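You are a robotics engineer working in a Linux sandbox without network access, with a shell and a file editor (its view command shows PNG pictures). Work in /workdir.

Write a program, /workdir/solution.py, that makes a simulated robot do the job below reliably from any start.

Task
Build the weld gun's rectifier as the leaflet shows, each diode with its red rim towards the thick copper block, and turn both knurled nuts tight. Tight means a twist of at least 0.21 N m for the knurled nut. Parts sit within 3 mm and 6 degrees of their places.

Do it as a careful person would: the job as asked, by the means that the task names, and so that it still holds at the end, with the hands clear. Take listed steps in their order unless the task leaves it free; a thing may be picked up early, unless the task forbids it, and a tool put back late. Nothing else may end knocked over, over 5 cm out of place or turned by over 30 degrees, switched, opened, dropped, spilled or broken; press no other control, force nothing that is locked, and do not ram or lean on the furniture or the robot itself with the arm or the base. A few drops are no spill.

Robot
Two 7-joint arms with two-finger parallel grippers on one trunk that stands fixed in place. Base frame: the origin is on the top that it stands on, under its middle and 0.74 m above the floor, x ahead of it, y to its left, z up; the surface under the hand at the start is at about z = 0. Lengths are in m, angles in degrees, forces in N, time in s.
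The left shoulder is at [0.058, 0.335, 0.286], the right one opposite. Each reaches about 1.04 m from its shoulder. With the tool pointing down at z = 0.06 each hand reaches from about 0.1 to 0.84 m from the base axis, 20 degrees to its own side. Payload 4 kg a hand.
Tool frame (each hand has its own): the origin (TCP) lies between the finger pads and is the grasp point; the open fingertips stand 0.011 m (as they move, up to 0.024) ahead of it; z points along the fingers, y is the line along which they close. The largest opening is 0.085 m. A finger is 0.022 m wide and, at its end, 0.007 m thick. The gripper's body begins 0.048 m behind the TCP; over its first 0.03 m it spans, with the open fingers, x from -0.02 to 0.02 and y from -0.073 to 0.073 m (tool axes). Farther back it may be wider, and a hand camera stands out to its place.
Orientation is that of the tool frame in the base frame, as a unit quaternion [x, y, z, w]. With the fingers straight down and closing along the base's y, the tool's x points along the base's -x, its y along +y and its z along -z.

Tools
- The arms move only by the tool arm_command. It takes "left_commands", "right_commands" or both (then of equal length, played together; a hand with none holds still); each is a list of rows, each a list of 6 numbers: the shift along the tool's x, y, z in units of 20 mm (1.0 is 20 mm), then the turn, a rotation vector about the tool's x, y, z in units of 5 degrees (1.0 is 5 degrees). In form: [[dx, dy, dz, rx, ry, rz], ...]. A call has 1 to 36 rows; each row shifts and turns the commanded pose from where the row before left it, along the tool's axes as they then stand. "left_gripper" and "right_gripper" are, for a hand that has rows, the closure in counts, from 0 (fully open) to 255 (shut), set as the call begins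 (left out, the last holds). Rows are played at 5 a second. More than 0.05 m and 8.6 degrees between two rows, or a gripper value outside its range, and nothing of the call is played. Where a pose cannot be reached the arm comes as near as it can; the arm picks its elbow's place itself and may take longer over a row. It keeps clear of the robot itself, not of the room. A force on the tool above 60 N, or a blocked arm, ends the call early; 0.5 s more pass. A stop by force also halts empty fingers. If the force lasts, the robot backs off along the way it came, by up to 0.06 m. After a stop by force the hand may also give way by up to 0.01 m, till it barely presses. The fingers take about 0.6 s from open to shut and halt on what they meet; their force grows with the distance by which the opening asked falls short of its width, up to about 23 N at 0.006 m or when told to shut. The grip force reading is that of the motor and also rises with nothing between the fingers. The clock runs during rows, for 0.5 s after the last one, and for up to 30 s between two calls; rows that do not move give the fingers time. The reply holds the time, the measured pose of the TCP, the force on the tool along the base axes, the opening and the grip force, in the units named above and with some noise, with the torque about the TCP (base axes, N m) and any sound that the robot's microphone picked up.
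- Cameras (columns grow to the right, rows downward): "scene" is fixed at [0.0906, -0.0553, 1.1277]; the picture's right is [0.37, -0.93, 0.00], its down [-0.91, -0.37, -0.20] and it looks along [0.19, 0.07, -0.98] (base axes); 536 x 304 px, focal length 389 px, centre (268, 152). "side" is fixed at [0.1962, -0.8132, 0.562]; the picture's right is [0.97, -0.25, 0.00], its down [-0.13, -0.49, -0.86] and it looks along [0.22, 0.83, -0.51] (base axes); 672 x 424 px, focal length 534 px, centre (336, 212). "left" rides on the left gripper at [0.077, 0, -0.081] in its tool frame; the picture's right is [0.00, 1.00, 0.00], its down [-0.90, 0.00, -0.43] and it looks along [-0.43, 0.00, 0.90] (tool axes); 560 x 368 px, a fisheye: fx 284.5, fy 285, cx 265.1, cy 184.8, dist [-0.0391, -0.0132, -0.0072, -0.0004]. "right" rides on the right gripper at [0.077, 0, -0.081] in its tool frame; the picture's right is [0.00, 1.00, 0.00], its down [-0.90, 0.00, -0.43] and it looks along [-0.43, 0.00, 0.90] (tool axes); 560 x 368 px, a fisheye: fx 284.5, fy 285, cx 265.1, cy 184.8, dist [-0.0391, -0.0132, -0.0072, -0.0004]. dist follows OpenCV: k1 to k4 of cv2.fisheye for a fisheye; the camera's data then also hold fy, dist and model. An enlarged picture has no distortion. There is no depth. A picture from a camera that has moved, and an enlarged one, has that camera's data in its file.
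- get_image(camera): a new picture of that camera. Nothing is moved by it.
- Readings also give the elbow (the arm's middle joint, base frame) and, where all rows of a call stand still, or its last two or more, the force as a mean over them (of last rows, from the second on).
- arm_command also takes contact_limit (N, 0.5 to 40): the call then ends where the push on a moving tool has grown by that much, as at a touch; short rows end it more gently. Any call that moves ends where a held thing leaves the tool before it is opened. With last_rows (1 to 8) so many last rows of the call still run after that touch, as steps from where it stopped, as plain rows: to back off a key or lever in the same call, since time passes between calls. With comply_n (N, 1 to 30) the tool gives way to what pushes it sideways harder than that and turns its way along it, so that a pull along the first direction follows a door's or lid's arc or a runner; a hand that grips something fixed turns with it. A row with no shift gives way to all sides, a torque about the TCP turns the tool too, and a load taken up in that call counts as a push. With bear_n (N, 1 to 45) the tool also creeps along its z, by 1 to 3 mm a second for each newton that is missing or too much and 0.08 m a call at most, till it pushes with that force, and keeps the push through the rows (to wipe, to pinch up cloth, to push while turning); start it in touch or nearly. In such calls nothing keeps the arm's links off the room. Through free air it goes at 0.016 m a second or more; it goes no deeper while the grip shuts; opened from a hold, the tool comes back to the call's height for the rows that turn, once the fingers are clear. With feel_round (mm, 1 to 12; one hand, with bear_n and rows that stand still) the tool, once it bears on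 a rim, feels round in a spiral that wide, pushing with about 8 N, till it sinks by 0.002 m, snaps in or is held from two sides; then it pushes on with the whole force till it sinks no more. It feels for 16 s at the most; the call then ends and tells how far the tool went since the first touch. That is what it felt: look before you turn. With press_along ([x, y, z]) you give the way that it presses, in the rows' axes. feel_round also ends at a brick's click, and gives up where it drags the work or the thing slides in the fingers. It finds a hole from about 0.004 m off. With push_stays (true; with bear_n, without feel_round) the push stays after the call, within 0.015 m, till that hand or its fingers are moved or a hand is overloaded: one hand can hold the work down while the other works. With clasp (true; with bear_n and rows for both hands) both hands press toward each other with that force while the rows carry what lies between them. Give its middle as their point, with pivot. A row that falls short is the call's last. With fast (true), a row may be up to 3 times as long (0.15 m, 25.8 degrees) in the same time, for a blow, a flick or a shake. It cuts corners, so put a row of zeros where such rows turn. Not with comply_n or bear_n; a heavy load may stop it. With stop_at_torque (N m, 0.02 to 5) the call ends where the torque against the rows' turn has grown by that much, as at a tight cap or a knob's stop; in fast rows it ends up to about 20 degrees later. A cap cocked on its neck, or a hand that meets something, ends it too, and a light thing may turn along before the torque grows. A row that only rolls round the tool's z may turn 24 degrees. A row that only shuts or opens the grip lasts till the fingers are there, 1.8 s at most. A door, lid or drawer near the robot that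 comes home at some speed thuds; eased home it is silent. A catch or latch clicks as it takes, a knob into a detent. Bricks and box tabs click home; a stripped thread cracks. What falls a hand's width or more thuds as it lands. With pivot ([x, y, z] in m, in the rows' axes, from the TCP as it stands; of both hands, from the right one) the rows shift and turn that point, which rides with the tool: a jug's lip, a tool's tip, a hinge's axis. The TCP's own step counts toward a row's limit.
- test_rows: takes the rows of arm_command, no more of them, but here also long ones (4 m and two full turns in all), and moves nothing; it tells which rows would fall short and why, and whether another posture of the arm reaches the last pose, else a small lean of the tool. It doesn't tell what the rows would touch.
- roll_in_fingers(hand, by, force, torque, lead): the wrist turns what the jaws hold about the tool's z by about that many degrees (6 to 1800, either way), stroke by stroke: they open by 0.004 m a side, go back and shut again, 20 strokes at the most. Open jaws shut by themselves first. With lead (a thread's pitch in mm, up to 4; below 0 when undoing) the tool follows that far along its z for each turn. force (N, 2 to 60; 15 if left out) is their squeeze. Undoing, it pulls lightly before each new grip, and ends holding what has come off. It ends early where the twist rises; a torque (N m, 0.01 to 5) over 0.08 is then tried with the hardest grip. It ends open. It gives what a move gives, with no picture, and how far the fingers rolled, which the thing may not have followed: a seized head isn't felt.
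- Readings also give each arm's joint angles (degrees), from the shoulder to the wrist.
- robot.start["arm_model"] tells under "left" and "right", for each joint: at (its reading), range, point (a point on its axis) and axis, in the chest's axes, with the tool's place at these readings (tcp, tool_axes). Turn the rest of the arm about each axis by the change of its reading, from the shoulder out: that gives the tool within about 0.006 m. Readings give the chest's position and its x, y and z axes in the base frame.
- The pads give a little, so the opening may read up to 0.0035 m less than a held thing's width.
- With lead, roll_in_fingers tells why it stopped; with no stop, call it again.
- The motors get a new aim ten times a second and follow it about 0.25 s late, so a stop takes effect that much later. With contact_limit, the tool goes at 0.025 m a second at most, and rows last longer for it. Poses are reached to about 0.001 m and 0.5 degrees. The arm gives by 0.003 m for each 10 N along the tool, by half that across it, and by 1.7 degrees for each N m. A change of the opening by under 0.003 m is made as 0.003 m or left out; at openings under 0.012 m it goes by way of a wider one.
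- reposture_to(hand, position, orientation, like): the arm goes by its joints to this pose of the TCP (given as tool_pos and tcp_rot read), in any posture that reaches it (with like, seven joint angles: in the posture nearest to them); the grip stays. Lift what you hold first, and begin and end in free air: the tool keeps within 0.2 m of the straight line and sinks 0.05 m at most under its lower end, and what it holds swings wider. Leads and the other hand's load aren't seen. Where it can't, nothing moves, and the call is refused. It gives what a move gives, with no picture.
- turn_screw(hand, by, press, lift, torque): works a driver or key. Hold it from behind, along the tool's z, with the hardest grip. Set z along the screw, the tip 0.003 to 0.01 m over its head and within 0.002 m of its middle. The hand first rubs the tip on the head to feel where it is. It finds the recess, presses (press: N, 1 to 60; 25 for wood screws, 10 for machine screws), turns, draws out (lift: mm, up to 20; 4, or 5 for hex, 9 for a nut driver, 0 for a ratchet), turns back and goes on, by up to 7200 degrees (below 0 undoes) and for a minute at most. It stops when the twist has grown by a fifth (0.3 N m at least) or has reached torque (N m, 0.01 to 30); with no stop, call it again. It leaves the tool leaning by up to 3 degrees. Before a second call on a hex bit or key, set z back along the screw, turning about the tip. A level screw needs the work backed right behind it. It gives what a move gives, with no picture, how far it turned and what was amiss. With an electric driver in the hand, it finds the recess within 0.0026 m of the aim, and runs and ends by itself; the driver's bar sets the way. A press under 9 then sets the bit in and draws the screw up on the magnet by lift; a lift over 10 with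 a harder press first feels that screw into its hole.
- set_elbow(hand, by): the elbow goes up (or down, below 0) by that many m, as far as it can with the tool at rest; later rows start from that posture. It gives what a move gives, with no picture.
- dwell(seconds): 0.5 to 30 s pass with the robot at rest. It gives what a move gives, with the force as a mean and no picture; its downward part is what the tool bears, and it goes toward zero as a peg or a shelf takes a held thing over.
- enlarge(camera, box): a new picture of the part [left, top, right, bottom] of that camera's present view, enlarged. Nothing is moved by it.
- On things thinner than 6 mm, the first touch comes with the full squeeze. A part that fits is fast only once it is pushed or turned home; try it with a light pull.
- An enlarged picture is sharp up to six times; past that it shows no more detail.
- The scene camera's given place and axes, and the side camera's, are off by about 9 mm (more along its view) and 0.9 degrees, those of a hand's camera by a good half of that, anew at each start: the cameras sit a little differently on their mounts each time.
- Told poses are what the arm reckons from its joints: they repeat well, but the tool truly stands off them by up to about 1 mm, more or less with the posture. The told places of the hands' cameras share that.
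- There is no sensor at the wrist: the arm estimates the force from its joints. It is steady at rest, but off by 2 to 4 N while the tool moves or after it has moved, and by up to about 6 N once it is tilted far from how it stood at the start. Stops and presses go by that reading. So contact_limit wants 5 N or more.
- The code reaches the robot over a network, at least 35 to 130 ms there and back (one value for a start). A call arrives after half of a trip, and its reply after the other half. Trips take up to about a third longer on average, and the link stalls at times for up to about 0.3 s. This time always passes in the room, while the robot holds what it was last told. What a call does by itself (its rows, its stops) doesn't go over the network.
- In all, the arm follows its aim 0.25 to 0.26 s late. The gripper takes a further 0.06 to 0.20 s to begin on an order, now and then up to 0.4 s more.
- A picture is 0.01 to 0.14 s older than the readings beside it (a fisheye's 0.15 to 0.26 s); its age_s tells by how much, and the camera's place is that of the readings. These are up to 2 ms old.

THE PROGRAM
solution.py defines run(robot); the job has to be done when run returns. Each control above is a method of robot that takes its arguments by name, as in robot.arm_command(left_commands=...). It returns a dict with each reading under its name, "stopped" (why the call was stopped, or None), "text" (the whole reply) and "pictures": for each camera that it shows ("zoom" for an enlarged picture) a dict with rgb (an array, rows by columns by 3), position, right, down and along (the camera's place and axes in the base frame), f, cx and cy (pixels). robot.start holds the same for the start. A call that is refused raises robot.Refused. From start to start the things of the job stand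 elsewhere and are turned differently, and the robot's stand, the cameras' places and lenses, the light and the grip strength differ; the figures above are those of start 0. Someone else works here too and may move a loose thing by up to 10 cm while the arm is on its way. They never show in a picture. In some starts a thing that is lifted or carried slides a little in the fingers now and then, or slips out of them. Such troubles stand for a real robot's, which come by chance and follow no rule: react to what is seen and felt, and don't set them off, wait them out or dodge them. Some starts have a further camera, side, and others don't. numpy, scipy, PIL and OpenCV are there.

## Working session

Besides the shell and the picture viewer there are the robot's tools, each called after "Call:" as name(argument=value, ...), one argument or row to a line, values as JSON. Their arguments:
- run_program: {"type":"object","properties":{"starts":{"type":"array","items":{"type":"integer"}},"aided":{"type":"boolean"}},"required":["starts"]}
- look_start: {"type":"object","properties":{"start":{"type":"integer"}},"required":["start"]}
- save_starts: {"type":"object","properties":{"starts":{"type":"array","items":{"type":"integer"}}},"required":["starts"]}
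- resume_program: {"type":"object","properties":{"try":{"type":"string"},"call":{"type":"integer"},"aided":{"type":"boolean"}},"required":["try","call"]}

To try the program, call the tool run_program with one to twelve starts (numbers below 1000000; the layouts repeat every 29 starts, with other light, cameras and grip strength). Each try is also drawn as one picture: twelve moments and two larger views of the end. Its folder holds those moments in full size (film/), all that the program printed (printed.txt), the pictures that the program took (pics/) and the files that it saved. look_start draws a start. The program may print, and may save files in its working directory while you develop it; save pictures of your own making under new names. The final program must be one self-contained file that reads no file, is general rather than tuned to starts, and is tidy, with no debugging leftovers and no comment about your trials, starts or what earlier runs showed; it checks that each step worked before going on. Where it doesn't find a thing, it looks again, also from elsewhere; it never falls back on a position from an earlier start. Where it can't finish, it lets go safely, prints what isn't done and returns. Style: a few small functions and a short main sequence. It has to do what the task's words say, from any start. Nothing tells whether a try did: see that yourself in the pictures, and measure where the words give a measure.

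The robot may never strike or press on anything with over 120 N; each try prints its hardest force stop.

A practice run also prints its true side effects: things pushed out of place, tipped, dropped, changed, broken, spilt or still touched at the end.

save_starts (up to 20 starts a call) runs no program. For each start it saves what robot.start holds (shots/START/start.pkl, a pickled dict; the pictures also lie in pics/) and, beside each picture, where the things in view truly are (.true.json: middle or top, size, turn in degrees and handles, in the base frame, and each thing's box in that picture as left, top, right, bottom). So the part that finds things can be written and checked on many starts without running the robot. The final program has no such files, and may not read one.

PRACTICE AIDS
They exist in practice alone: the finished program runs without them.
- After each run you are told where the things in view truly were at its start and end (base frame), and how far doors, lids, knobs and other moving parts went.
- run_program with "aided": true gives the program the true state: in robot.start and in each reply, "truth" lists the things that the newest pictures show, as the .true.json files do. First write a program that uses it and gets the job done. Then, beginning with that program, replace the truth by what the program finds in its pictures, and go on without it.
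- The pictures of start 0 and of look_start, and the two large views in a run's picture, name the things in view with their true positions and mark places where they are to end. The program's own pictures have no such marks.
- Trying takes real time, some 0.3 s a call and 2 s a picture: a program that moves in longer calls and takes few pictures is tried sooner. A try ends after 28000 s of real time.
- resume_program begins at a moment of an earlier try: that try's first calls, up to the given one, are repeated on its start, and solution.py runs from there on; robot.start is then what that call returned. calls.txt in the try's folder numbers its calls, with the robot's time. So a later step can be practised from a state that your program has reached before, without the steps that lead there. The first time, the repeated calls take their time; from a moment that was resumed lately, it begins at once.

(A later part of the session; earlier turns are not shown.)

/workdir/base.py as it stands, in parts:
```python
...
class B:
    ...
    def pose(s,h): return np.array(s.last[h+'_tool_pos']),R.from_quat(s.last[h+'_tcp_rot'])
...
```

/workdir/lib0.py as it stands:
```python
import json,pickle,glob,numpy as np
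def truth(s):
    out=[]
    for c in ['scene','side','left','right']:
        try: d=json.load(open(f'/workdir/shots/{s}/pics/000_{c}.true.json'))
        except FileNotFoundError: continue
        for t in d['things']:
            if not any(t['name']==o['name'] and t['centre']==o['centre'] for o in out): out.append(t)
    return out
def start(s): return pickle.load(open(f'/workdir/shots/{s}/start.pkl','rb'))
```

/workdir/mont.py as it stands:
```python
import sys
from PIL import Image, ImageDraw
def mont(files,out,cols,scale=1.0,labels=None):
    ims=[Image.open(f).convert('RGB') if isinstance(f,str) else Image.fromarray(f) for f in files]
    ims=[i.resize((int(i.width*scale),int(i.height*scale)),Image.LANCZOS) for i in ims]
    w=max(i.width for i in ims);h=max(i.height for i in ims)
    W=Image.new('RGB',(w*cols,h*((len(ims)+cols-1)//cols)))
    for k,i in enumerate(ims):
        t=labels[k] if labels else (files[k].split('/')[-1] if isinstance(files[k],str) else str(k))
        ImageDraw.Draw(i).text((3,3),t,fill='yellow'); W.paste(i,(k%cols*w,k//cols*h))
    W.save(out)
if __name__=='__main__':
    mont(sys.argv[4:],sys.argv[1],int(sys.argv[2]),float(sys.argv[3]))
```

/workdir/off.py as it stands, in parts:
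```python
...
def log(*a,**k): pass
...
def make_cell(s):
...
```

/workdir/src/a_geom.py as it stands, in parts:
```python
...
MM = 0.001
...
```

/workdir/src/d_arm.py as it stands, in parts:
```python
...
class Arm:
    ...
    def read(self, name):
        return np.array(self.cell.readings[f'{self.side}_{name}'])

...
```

```bash
cd /workdir; sed -n 1,400p runs/016_start107/log.txt | cut -c1-150 | sed -n 60,260p
```

```text
100   mount [-4.66 -1.27 -6.85  0.48 -0.33  0.14] 0.148 
105  go l (431.3 289.0 214.0 y2.9 t0.0) elbow 0.00 [  9  15   4 108  -1  58  -8] 
105   see l insulating board (429.5 348.7 14.0 y89.2 t0.9) d [0.1 -0.7 -0.0 | -0.8 -0.4 -0.1] score 0.99 #24
105   mount [-5.44 -1.25 -6.73  0.47 -0.09 -0.39] 0.150 
107  go l (425.1 408.8 214.0 y2.9 t0.0) elbow 0.01 [ -6  15   8 108  -3  58  12] 
107   see l insulating board (429.0 347.8 14.0 y90.0 t0.2) d [-0.7 -0.2 0.0 | 0.1 0.2 0.0] score 0.97 #25
107   mount [-5.29 -1.26 -6.21  0.49 -0.14 -0.32] 0.215 
111  go l (360.0 200.0 460.0 y0.0 t20.0) elbow 0.02 [ 19 -11 -11  91   8  82 -30] 
111   see l tie plate (362.7 125.0 0.0 y126.2 t0.0) d [-1.0 3.2 0.0 | 0.0 -0.0 0.2] score 0.78 #26
111   see l thick copper block (374.8 -295.7 -0.2 y-9.2 t0.0) d [-1.3 0.5 -0.2 | 0.0 0.0 -0.2] score 0.65 #27
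111   see l thin copper plate (233.6 402.7 0.0 y170.3 t0.0) d [0.0 0.1 0.0 | -0.0 0.0 -0.7] score 0.35 #28
111   see l thin copper plate (89.8 105.2 -0.0 y14.0 t0.0) d [0.1 -0.0 -0.0 | -0.0 -0.0 5.0] score 0.07 #29
111   see l insulating board (428.1 348.9 13.9 y89.9 t0.0) d [-0.2 -0.1 -0.1 | 0.0 0.0 -0.1] score 0.86 #30
111   see l diode (180.7 251.5 -0.0 y-0.4 t0.0) d [-0.1 -0.0 -0.0 | -0.0 -0.0 -0.4] score 0.82 #31
111   see l diode (252.1 219.8 -0.0 y4.0 t0.0) d [-0.9 -0.5 -0.0 | -0.0 -0.0 4.0] score 0.77 #32
111   see l yoke (452.6 -143.0 -0.0 y118.7 t0.0) d [-1.1 -0.1 -0.0 | 0.0 -0.0 1.7] score 0.86 #33
111   see l thrust puck (305.3 -42.9 -0.0 y0.0 t0.0) d [-1.3 -2.3 -0.0 | 0.0 -0.0 0.0] score 0.85 #34
111   see l disc spring (427.9 14.0 14.0 y-3.4 t0.0) d [-3.3 0.6 0.0 | -0.0 0.0 -3.4] score 0.69 #35
111   see l knurled nut (261.2 150.3 -0.0 y0.0 t0.0) d [-0.5 -0.8 -0.0 | 0.0 -0.0 0.0] score 0.80 #36
111   see l knurled nut (354.5 -197.9 -0.0 y-0.1 t0.0) d [-0.4 -2.4 -0.0 | 0.0 -0.0 -0.1] score 0.65 #37
111   see l sleeve (233.5 318.3 6.0 y0.2 t0.0) d [-2.1 0.7 -0.0 | -0.0 0.0 0.2] score 0.81 #38
111   see l sleeve (233.3 270.2 6.0 y-4.3 t0.0) d [-3.0 0.9 0.0 | -0.0 0.0 -4.3] score 0.81 #39
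118  go l (560.0 200.0 480.0 y0.0 t42.0) elbow 0.01 [ 16   1  -8  88  20  53 -31] 
121  go l (658.4 330.0 724.1 y0.0 t62.0) elbow 0.01 [ 0  8  0 51  0 59  0] 
125  go r (360.0 -200.0 460.0 y0.0 t20.0) elbow 0.06 [ -8 -12 -29  90   2  81 -22] 
125   see r thin copper plate (234.7 418.8 0.0 y107.8 t0.0) d [-1.6 0.2 0.0 | -0.0 0.0 -0.2] score 0.08 #40
128  go r (560.0 -200.0 480.0 y0.0 t42.0) elbow 0.01 [ -8   2 -32  88  21  53 -31] 
128   see r thin copper plate (699.5 167.8 0.0 y126.4 t0.0) d [2.0 8.0 0.0 | -0.0 -0.0 0.4] score 0.03 #41
132  go r (420.0 -360.0 420.0 y40.0 t5.0) elbow 0.02 [-26   5 -21  81  -2  91  45] 
132   see r thin copper plate (87.5 127.0 -0.3 y158.6 t0.0) d [1.2 -2.3 -0.3 | 0.0 0.0 -3.4] score 0.73 #42
136  go r (300.0 -20.0 420.0 y70.0 t15.0) elbow 0.01 [  5   2 -44  87  -4  78  22] 
141  go r (400.0 -300.0 420.0 y-50.0 t15.0) elbow 0.00 [ -9  -1 -26  88  14  86 -67] 
147  go r (660.0 0.0 400.0 y20.0 t35.0) elbow 0.04 [ 22  29 -18  63  22  56 -22] 
151  go r (658.4 -330.0 724.1 y0.0 t62.0) elbow 0.02 [-10   9 -14  49   5  60  -2] 
155  go l (420.0 360.0 420.0 y-40.0 t5.0) elbow 0.01 [-8  4 -1 82 -4 91 48] 
155   see l thin copper plate (231.2 402.3 0.0 y174.0 t0.0) d [0.8 0.6 0.0 | -0.0 0.0 3.0] score 0.76 #43
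155 PICK sleeve right (233.5 318.3 74.7 y75.2 t0.0) 0.012 
162  go l (658.4 330.0 724.1 y0.0 t62.0) elbow 0.01 [ 0  8  0 50 -1 60  0] 
170  go r (233.5 318.3 154.7 y75.2 t0.0) elbow 0.05 [ 69  61 -23  38  20  84  -7] 
170   see r sleeve (233.8 318.8 6.1 y71.3 t0.0) d [0.6 -0.2 0.1 | 0.0 -0.0 -3.8] score 0.80 #44
171   see r sleeve (234.0 318.7 6.2 y77.0 t0.0) d [0.0 -0.1 0.2 | -0.0 -0.0 5.6] score 0.80 #45
178  grip r sleeve 13.500 [-0.1 -0.5  2.3] 
182   see r sleeve (234.1 317.9 81.1 y76.9 t0.6) d [-0.6 -0.7 -0.1 | 0.0 0.6 -0.0] score 0.89 #46
186  go r (317.5 67.6 260.0 y51.7 t0.0) elbow 0.06 [ 41  27 -25  83  11  73 -15] 
186   see r tie plate (363.9 125.7 0.4 y126.3 t0.0) d [-0.1 -1.4 0.4 | 0.0 0.0 0.1] score 0.80 #47
186   see r sleeve (316.3 66.3 190.7 y51.2 t0.6) d [0.4 0.2 -0.0 | 0.0 -0.1 -0.0] score 0.94 #48
188  go r (388.3 92.0 194.3 y51.8 t0.5) elbow 0.06 [ 39  38 -22  77  15  67 -11] 
188   see r sleeve (389.9 91.5 125.2 y51.1 t0.1) d [0.1 -0.0 0.1 | 0.0 0.1 -0.0] score 0.95 #49
192   see r sleeve (388.7 91.8 115.0 y51.4 t0.2) d [-0.3 -0.2 -0.3 | -0.0 0.0 -0.0] score 0.96 #50
192   see r tie plate (364.0 125.7 0.8 y126.3 t0.0) d [-0.1 -0.1 0.8 | 0.0 0.0 -0.0] score 0.61 #51
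197   see r sleeve (389.2 92.3 105.7 y51.4 t0.3) d [-0.1 0.3 0.3 | -0.1 0.1 -0.0] score 0.89 #52
205  low r (388.5 91.9 13.1 y51.0 t0.1) [-0.4  0.   3.4] 
205   see r sleeve (388.5 91.5 13.4 y51.0 t0.8) d [-0.3 -0.3 0.3 | -0.1 0.7 -0.0] score 0.90 #53
205  seat sleeve True 0.870 (388.5 91.5 13.4 y51.0 t0.8) [-0.4  0.   3.4] 
209   see r sleeve (388.7 91.6 12.9 y50.8 t0.7) d [-0.3 -0.0 0.4 | -0.1 0.7 -0.4] score 0.84 #54
209 PICK sleeve right (233.3 270.2 74.7 y70.7 t0.0) 0.012 
216  go r (233.3 270.2 154.7 y70.7 t0.0) elbow 0.06 [ 64  53 -24  55  19  76 -13] 
216   see r sleeve (233.8 270.6 6.1 y70.9 t0.0) d [0.6 -0.3 0.1 | -0.0 -0.0 0.2] score 0.85 #55
218   see r sleeve (234.0 270.9 6.0 y70.0 t0.0) d [0.3 -0.1 0.0 | 0.0 -0.0 -0.9] score 0.86 #56
225  grip r sleeve 13.200 [0.1 0.  1.8] 
228   see r sleeve (233.2 270.3 81.9 y70.0 t0.8) d [-1.2 -0.1 0.2 | 0.4 0.7 -0.0] score 0.86 #57
232  go r (334.5 58.9 260.0 y66.2 t0.0) elbow 0.06 [ 38  27 -27  83  13  73   1] 
232   see r tie plate (363.9 125.7 0.3 y126.1 t0.0) d [0.0 0.1 0.3 | 0.0 0.0 -0.1] score 0.75 #58
232    bare [-0.0 -0.0 0.3 | 0.0 0.0 0.0] 0.854 
232   see r sleeve (335.4 58.1 191.5 y66.4 t0.3) d [0.5 -0.1 0.2 | -0.1 -0.0 0.0] score 0.92 #59
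235  go r (339.1 159.7 193.0 y66.0 t0.5) elbow 0.07 [ 48  42 -24  70  17  71  -6] 
235   see r sleeve (338.7 159.1 124.9 y66.3 t0.3) d [-0.3 -0.0 -0.3 | 0.1 0.2 0.0] score 0.91 #60
236   see r sleeve (339.4 160.5 116.3 y65.8 t0.4) d [-0.1 -0.1 0.3 | -0.0 -0.1 0.0] score 0.90 #61
236   see r tie plate (363.7 125.3 0.6 y126.4 t0.0) d [-0.2 0.4 0.6 | -0.0 0.0 0.3] score 0.72 #62
236    bare [-0.0 0.2 0.6 | 0.0 0.0 -0.2] 0.704 
244   see r sleeve (339.3 159.7 105.4 y66.3 t0.5) d [0.8 -0.1 0.1 | -0.1 -0.4 0.0] score 0.86 #63
252  low r (338.7 159.8 13.2 y66.3 t0.1) [ 0.9 -1.   2.1] 
252   see r sleeve (338.5 159.2 13.6 y66.4 t0.6) d [-0.6 -0.1 0.4 | -0.1 0.7 0.0] score 0.96 #64
252  seat sleeve True 1.093 (338.5 159.2 13.6 y66.4 t0.6) [ 0.9 -1.   2.1] 
256   see r sleeve (338.6 159.2 12.9 y66.3 t0.8) d [0.1 0.2 0.4 | -0.0 0.8 0.1] score 0.86 #65
256 PICK insulating board left (428.1 348.9 33.3 y89.9 t0.0) 0.009 
264  go r (658.4 -330.0 724.1 y0.0 t62.0) elbow 0.01 [-4  8 -5 50  2 60 -1] 
270  go l (428.1 348.9 113.3 y89.9 t0.0) elbow 0.02 [  5  24  10 118  -6  39 -80] 
270   see l insulating board (429.1 348.5 13.7 y89.8 t0.0) d [-0.3 -0.9 -0.3 | 0.0 0.0 -0.0] score 0.90 #66
272   see l insulating board (429.3 348.0 13.7 y89.8 t0.0) d [-0.6 -0.3 -0.3 | 0.0 -0.0 -0.0] score 0.93 #67
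280  grip l insulating board 52.000 [ 0.   1.3 -1.2] 
282   see l insulating board (429.2 349.1 44.0 y89.5 t0.5) d [1.0 0.1 -0.2 | 0.2 0.4 -0.3] score 0.99 #68
289  go l (320.5 184.1 260.0 y-53.8 t0.0) elbow 0.01 [ 12   3 -18 113   1  64  24] 
289   see l tie plate (363.6 124.8 0.0 y126.2 t0.0) d [-0.3 0.2 0.0 | 0.0 -0.0 -0.0] score 0.91 #69
289    bare [0.0 0.0 0.0 | 0.0 -0.0 -0.3] 0.892 
289   see l insulating board (321.2 180.9 240.6 y-53.8 t0.1) d [1.4 -0.3 0.2 | 0.0 -0.3 0.1] score 0.98 #70
291  go l (362.1 127.2 143.6 y-54.1 t0.3) elbow 0.04 [ 20  22 -18 115   9  44  12] 
291   see l insulating board (364.3 125.1 126.0 y-54.2 t0.3) d [-0.1 -0.3 -0.1 | 0.0 0.1 -0.1] score 0.94 #71
297   see l insulating board (363.0 124.8 93.0 y-53.8 t0.2) d [0.1 -0.2 0.0 | -0.1 -0.1 0.0] score 0.95 #72
297   see l tie plate (363.9 124.9 0.3 y125.9 t0.0) d [-0.1 -0.4 0.3 | 0.0 -0.0 -0.1] score 0.69 #73
297    bare [-0.0 -0.0 0.3 | 0.0 -0.0 0.0] 0.642 
304   see l insulating board (363.7 125.1 81.2 y-54.3 t0.2) d [0.0 0.3 0.2 | 0.1 0.0 -0.1] score 0.91 #74
310  low l (363.6 125.6 15.0 y-54.0 t0.2) [-0.6  1.2 -0.3] 
310   see l insulating board (363.7 125.6 14.8 y-53.9 t0.2) d [0.1 0.0 -0.1 | -0.1 0.0 0.1] score 0.90 #75
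310  seat insulating board True 2.327 (363.7 125.6 14.8 y-53.9 t0.2) [-0.6  1.2 -0.3] 
315   see l insulating board (363.4 125.9 12.5 y-54.0 t0.3) d [-1.1 0.1 -0.0 | -0.0 0.3 0.0] score 0.95 #76
315 PICK thin copper plate right (83.2 115.8 17.6 y158.6 t0.0) 0.009 
322  go l (658.4 330.0 724.1 y0.0 t62.0) elbow 0.01 [-2  8 -2 49  1 60  0] 
331  go r (83.2 115.8 97.6 y158.6 t0.0) elbow 0.04 [ 79  34 -12 103  10  44  63] 
331   see r thin copper plate (86.8 126.9 -0.1 y158.7 t0.0) d [0.6 0.3 -0.1 | -0.0 0.0 0.1] score 0.85 #77
333   see r thin copper plate (87.2 126.7 -0.1 y158.8 t0.0) d [-0.4 0.1 -0.1 | 0.0 -0.0 0.0] score 0.90 #78
340  grip r thin copper plate 72.000 [-0.1 -0.4  1.3] 
342   see r thin copper plate (87.4 125.3 29.3 y158.8 t0.3) d [-0.0 1.3 -0.1 | -0.1 0.2 -0.0] score 0.89 #79
346  go r (406.9 66.0 260.0 y126.1 t0.0) elbow 0.01 [47 31 -3 73  2 76 76] 
346   see r tie plate (364.3 125.2 0.1 y126.2 t0.0) d [-0.0 -0.4 0.1 | -0.0 0.0 0.3] score 0.89 #80
346    bare [0.3 -0.0 0.1 | -0.0 0.0 0.0] 0.879 
346   see r thin copper plate (415.3 70.2 243.9 y125.9 t0.8) d [-0.5 -0.7 0.3 | -0.1 0.1 0.1] score 0.90 #81
349  go r (354.8 119.0 142.3 y126.2 t0.6) elbow 0.01 [55 39 -2 81  0 59 70] 
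349   see r thin copper plate (364.0 126.1 124.9 y126.3 t0.4) d [0.0 0.2 0.1 | -0.1 -0.1 -0.0] score 0.90 #82
352   see r thin copper plate (364.6 125.1 92.8 y126.3 t0.1) d [-0.1 -0.5 -0.6 | -0.0 -0.0 -0.0] score 0.89 #83
352   see r tie plate (364.1 125.2 0.3 y126.1 t0.0) d [-0.1 0.2 0.3 | 0.0 0.0 -0.1] score 0.62 #84
352    bare [-0.0 -0.0 0.3 | 0.0 -0.0 -0.1] 0.574 
360   see r thin copper plate (363.7 124.5 81.7 y126.3 t0.1) d [0.0 0.3 0.5 | -0.2 0.1 -0.0] score 0.89 #85
367  low r (364.6 125.1 17.3 y125.8 t0.2) [ 1.7  0.  -0.1] 
367   see r thin copper plate (364.7 125.3 17.3 y125.8 t0.4) d [0.1 -0.2 0.1 | -0.3 0.0 0.0] score 0.95 #86
367  seat thin copper plate True 0.816 (364.7 125.3 17.3 y125.8 t0.4) [ 1.7  0.  -0.1] 
372   see r thin copper plate (364.6 125.3 16.6 y125.7 t0.2) d [-0.2 -0.4 0.1 | 0.1 0.1 -0.4] score 0.82 #87
372 PICK diode right (252.1 219.8 22.9 y109.0 t0.0) 0.011 
377  go r (252.1 219.8 102.9 y109.0 t0.0) elbow 0.00 [71 48  1 72 -1 60 39] 
377   see r diode (253.3 219.9 0.0 y108.9 t0.0) d [-0.3 -1.2 0.0 | 0.0 0.0 -0.1] score 0.70 #88
379   see r diode (253.3 219.8 -0.1 y109.3 t0.0) d [-0.2 0.0 -0.1 | 0.0 -0.0 0.4] score 0.71 #89
386  grip r diode 46.700 [ 0.1 -0.2  3.5] 
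388   see r diode (253.4 218.8 29.2 y109.3 t0.4) d [-0.2 0.3 -0.6 | 0.1 -0.3 -0.0] score 0.76 #90
394  go r (390.2 57.1 260.0 y111.0 t0.0) elbow 0.00 [50 29  1 76  0 75 62] 
394   see r tie plate (364.2 125.4 0.1 y126.2 t0.0) d [0.0 -0.1 0.1 | 0.0 0.0 0.1] score 0.72 #91
394    bare [-0.0 0.0 0.1 | 0.0 0.0 0.0] 0.848 
394   see r thin copper plate (365.0 125.7 16.4 y125.6 t0.0) d [0.0 -0.5 -0.1 | -0.0 0.0 -0.2] score 0.92 #92
394   see r diode (389.5 55.7 236.3 y111.0 t0.5) d [-0.4 0.1 0.3 | 0.0 0.0 -0.0] score 0.76 #93
397  go r (365.1 126.4 149.0 y111.1 t0.3) elbow 0.00 [57 40  1 78 -1 62 55] 
397   see r diode (365.1 126.1 125.5 y110.8 t0.2) d [0.3 -0.1 -0.1 | -0.0 -0.3 -0.0] score 0.79 #94
404   see r diode (365.0 126.8 32.7 y111.4 t0.1) d [0.2 0.0 -0.2 | 0.1 0.2 0.0] score 0.76 #95
404   see r tie plate (364.0 125.2 0.4 y126.2 t0.0) d [0.0 0.2 0.4 | -0.0 0.0 0.0] score 0.63 #96
404    bare [0.2 0.0 0.4 | -0.0 0.0 -0.1] 0.689 
412   see r diode (365.2 125.6 24.3 y111.0 t0.2) d [-0.3 0.2 -0.2 | 0.0 -0.2 0.0] score 0.78 #97
414  low r (365.2 125.7 24.0 y110.9 t0.3) [0.5 0.9 2.3] 
414   see r diode (365.3 125.0 23.7 y110.9 t0.3) d [-0.8 0.2 -0.3 | 0.2 0.1 0.0] score 0.74 #98
414  seat diode True -0.751 (365.3 125.0 23.7 y110.9 t0.3) [0.5 0.9 2.3] 
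419   see r diode (365.3 126.1 24.4 y111.3 t0.4) d [0.0 -0.7 -0.1 | 0.0 0.4 0.2] score 0.79 #99
419 PICK thick copper block right (376.8 -283.8 17.6 y-9.2 t0.0) 0.012 
426  go r (376.8 -283.8 97.6 y-9.2 t0.0) elbow 0.07 [ 33  24  32 128 -23  34   7] 
426   see r thick copper block (378.2 -295.3 0.0 y-9.4 t0.0) d [3.2 0.9 0.0 | 0.0 0.0 -0.2] score 0.69 #100
428   see r thick copper block (378.1 -295.6 -0.1 y-8.8 t0.0) d [-0.0 -0.3 -0.1 | 0.0 0.0 0.6] score 0.55 #101
436  grip r thick copper block 72.000 [1.2 1.7 3.8] 
438   see r thick copper block (377.9 -295.6 29.3 y-8.8 t0.8) d [-0.2 -0.9 -0.3 | -0.4 0.7 0.1] score 0.67 #102
444  go r (320.7 184.3 260.0 y-53.8 t0.0) elbow 0.05 [  74   40   24   59  -15   84 -107] 
444   see r tie plate (363.9 125.3 0.2 y126.1 t0.0) d [-0.1 0.0 0.2 | -0.0 0.0 -0.0] score 0.77 #103
444    bare [-0.0 -0.0 0.2 | -0.0 -0.0 0.0] 0.714 
444   see r thick copper block (310.2 177.2 240.8 y-54.1 t0.6) d [1.3 0.4 0.5 | 0.1 -0.5 -0.2] score 0.77 #104
447  go r (373.4 133.3 142.4 y-53.6 t0.4) elbow 0.06 [ 68  43  22  77 -17  63 -97] 
447   see r thick copper block (363.8 125.4 124.1 y-53.4 t0.5) d [-0.7 0.2 -0.2 | -0.1 0.1 0.2] score 0.76 #105
452   see r thick copper block (364.2 125.2 92.3 y-54.0 t0.1) d [0.4 -0.3 0.1 | -0.0 0.2 -0.2] score 0.75 #106
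452   see r tie plate (364.5 125.4 0.6 y126.0 t0.0) d [-0.2 -0.6 0.6 | 0.0 0.0 -0.2] score 0.60 #107
452    bare [0.1 -0.0 0.6 | 0.0 0.0 0.0] 0.572 
460   see r thick copper block (363.8 126.4 81.0 y-54.0 t0.4) d [-0.1 0.2 0.0 | -0.2 -0.0 0.0] score 0.76 #108
466  low r (365.0 125.8 38.8 y-54.1 t0.2) [ 0.7  0.3 -2.3] 
466   see r thick copper block (364.9 125.7 39.0 y-53.8 t0.2) d [0.0 -0.2 0.2 | -0.2 -0.2 0.3] score 0.76 #109
466  seat thick copper block True 0.480 (364.9 125.7 39.0 y-53.8 t0.2) [ 0.7  0.3 -2.3] 
471   see r thick copper block (365.0 126.1 38.3 y-53.8 t0.4) d [-0.2 0.8 -0.2 | 0.4 0.1 0.1] score 0.70 #110
471 PICK turned diode right (180.7 251.5 22.9 y44.6 t0.0) 0.011 
479  go r (180.7 251.5 102.9 y44.6 t0.0) elbow 0.01 [ 78  49   0  70   0  62 -34] 
479   see r diode (181.9 251.3 -0.0 y44.5 t0.0) d [0.7 -1.0 -0.0 | 0.0 -0.0 -0.1] score 0.88 #111
481   see r diode (182.1 251.1 0.0 y44.2 t0.0) d [0.0 -0.3 0.0 | -0.0 -0.0 -0.3] score 0.90 #112
491  grip r diode 47.500 [ 0.3 -0.6  2.4] 
493   see r diode (182.6 250.6 30.1 y44.2 t0.3) d [0.3 -0.5 -0.3 | 0.0 -0.3 0.0] score 0.79 #113
502  go r (400.0 0.0 460.0 y90.0 t90.0) elbow 0.04 [-10  18 -16 119 -90  82 136] 
502   see r diode (401.1 23.5 457.6 y89.5 t86.6) d [-1.7 0.6 0.1 | 0.1 3.4 0.0] score 0.81 #114
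509  go l (400.5 116.7 452.1 y0.4 t86.6) elbow 0.04 [-30  23 -18 119 -78  96  50] 
509   see l turned diode (399.8 8.4 460.3 y0.7 t88.0) d [-1.5 -1.8 -1.2 | 1.3 -0.3 -0.5] score 0.81 #115
511   see l turned diode (399.8 8.7 460.4 y0.4 t86.9) d [-0.0 -0.2 0.3 | 0.2 -0.0 -0.0] score 0.79 #116
519  grip l turned diode 45.200 [-2.1  3.8  0.8] 
522   see l turned diode (400.6 9.0 458.4 y3.1 t87.0) d [0.9 1.1 0.2 | 0.1 -2.7 0.0] score 0.80 #117
528  go r (658.4 -330.0 724.1 y0.0 t62.0) elbow 0.00 [ 7  8 10 50 -4 61  2] 
533  go l (307.9 171.5 260.0 y-39.1 t0.0) elbow 0.01 [  8   3 -25 113   1  65   6] 
533   see l tie plate (363.5 124.5 -0.3 y125.8 t0.0) d [-0.2 1.3 -0.3 | 0.0 0.0 -0.3] score 0.75 #118
533    bare [0.1 -0.1 -0.3 | 0.0 0.0 0.1] 0.806 
533   see l thick copper block (364.1 125.2 38.1 y-54.1 t0.0) d [0.0 0.1 -0.4 | 0.0 0.0 0.0] score 0.79 #119
533   see l turned diode (307.3 170.5 233.7 y-39.1 t1.1) d [-0.1 -1.9 0.2 | 0.4 3.3 -0.0] score 0.82 #120
537  go l (364.1 126.7 152.3 y-39.3 t0.9) elbow 0.05 [ 15  21 -24 115  11  45  -6] 
537   see l turned diode (365.5 125.2 124.7 y-39.0 t3.5) d [0.7 0.2 -0.1 | 0.2 -3.4 -0.0] score 0.80 #121
544   see l turned diode (364.0 124.6 59.3 y-39.3 t0.3) d [0.4 -0.3 -0.0 | 0.1 0.2 0.0] score 0.83 #122
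544   see l tie plate (364.3 124.6 0.1 y125.9 t0.0) d [-0.5 -0.6 0.1 | 0.0 0.0 0.0] score 0.62 #123
544    bare [0.0 0.0 0.1 | 0.0 0.0 0.1] 0.731 
552   see l turned diode (366.0 125.0 51.1 y-39.3 t3.2) d [0.2 0.5 0.2 | 0.1 -3.5 0.0] score 0.79 #124
552  seat turned diode True 0.569 (366.0 125.0 51.1 y-39.3 t3.2) [0.1 1.8 0.2] 
556   see l turned diode (365.4 125.2 50.9 y-39.2 t0.3) d [0.4 0.4 0.4 | -0.1 0.3 -0.1] score 0.76 #125
556 PICK thin copper plate left (231.9 390.2 20.4 y-6.0 t20.0) 0.002 
562  go l (259.1 387.3 95.6 y-6.0 t20.0) elbow 0.02 [-13  24  -5 130  10  46   6] 
562   see l thin copper plate (233.1 402.3 0.2 y173.9 t0.0) d [-1.9 -0.2 0.2 | 0.0 -0.0 -0.1] score 0.69 #126
564   see l thin copper plate (233.0 401.7 0.1 y173.9 t0.0) d [-0.0 0.6 0.1 | 0.0 -0.0 0.0] score 0.61 #127
571  grip l thin copper plate 72.000 [ 2.7 -0.4  0.7] 
573   see l thin copper plate (231.8 401.3 28.6 y174.0 t0.6) d [1.0 0.4 -0.9 | 0.1 -0.6 0.0] score 0.83 #128
577  go l (321.4 183.6 260.0 y-54.0 t0.0) elbow 0.02 [  4   4 -26 113   2  64  23] 
577   see l tie plate (364.0 124.4 -0.2 y126.0 t0.0) d [0.1 0.3 -0.2 | 0.0 0.0 0.1] score 0.79 #129
577    bare [-0.0 -0.0 -0.2 | 0.0 0.0 0.1] 0.812 
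577   see l thin copper plate (332.8 185.8 238.7 y125.7 t19.4) d [-1.0 0.0 0.0 | -0.2 0.4 0.0] score 0.92 #130
580  go l (356.2 115.7 146.0 y-54.0 t19.7) elbow 0.08 [ 23  35 -26  97  18  71  -1] 
580   see l thin copper plate (365.1 124.4 125.4 y126.2 t0.4) d [-0.2 0.0 0.6 | -0.0 -0.0 -0.0] score 0.90 #131
586   see l thin copper plate (363.7 124.9 93.1 y126.2 t0.3) d [0.1 -0.3 0.2 | 0.1 -0.2 0.0] score 0.89 #132
586   see l tie plate (364.7 124.9 0.1 y126.1 t0.0) d [0.0 -0.8 0.1 | -0.0 -0.0 -0.0] score 0.69 #133
586    bare [0.0 0.0 0.1 | -0.0 -0.0 -0.0] 0.719 
594   see l thin copper plate (365.1 124.8 81.2 y126.2 t0.4) d [0.1 -0.2 -0.6 | -0.0 -0.1 -0.1] score 0.87 #134
```

```bash
cd /workdir; cat > tmp/mv.py <<'E'
exec(open('/workdir/off.py').read())
import re,glob,sys
for d in sorted(glob.glob('runs/01[3-6]_start*')):
    s=int(d.split('start')[1]); c=make_cell(s%29); out={}
    try: L=open(d+'/log.txt').read().split('\n')
    except: continue
    gripped=set()
    for l in L:
        m=re.match(r'(\d+)  grip \w (.*?) [\d.]+ ',l)
        if m: gripped.add(m.group(2))
        m=re.match(r'(\d+)   see \w (.*?) \((\S+) (\S+) (\S+) y(\S+).*score (\S+)',l)
        if m and float(m.group(7))>.55 and m.group(2) not in gripped and m.group(2)!='turned diode':
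            p=np.array([float(m.group(3)),float(m.group(4))])*MM
            e=min([np.linalg.norm(q.pose[:2,3]-p) for q in c.parts if q.kind.name==m.group(2)] or [9])
            if e>.022: out.setdefault(m.group(2),(int(m.group(1)),round(e*1000),p.round(3).tolist()))
    print(d,out)
E
python3 tmp/mv.py; cat runs/016_start102/calls.txt | head -5; python3 mont.py tmp/m.png 3 1 runs/016_start107/see114.jpg runs/016_start107/see115.jpg runs/016_start107/see117.jpg runs/016_start107/see125.jpg runs/016_start107/see078.jpg runs/016_start107/see101.jpg
```

```text
runs/013_start0 {}
runs/013_start18 {}
runs/013_start5 {}
runs/013_start7 {}
runs/014_start0 {}
runs/014_start18 {'thin copper plate': (35, 25, [0.208, 0.479])}
runs/014_start5 {}
runs/016_start100 {}
runs/016_start101 {}
runs/016_start102 {}
runs/016_start103 {}
runs/016_start104 {}
runs/016_start105 {}
runs/016_start106 {}
runs/016_start107 {}
runs/016_start108 {}
runs/016_start109 {}
1 1.6 s arm_command
2 3.2 s arm_command
3 10.1 s arm_command
4 16.8 s arm_command
5 16.9 s get_image
```

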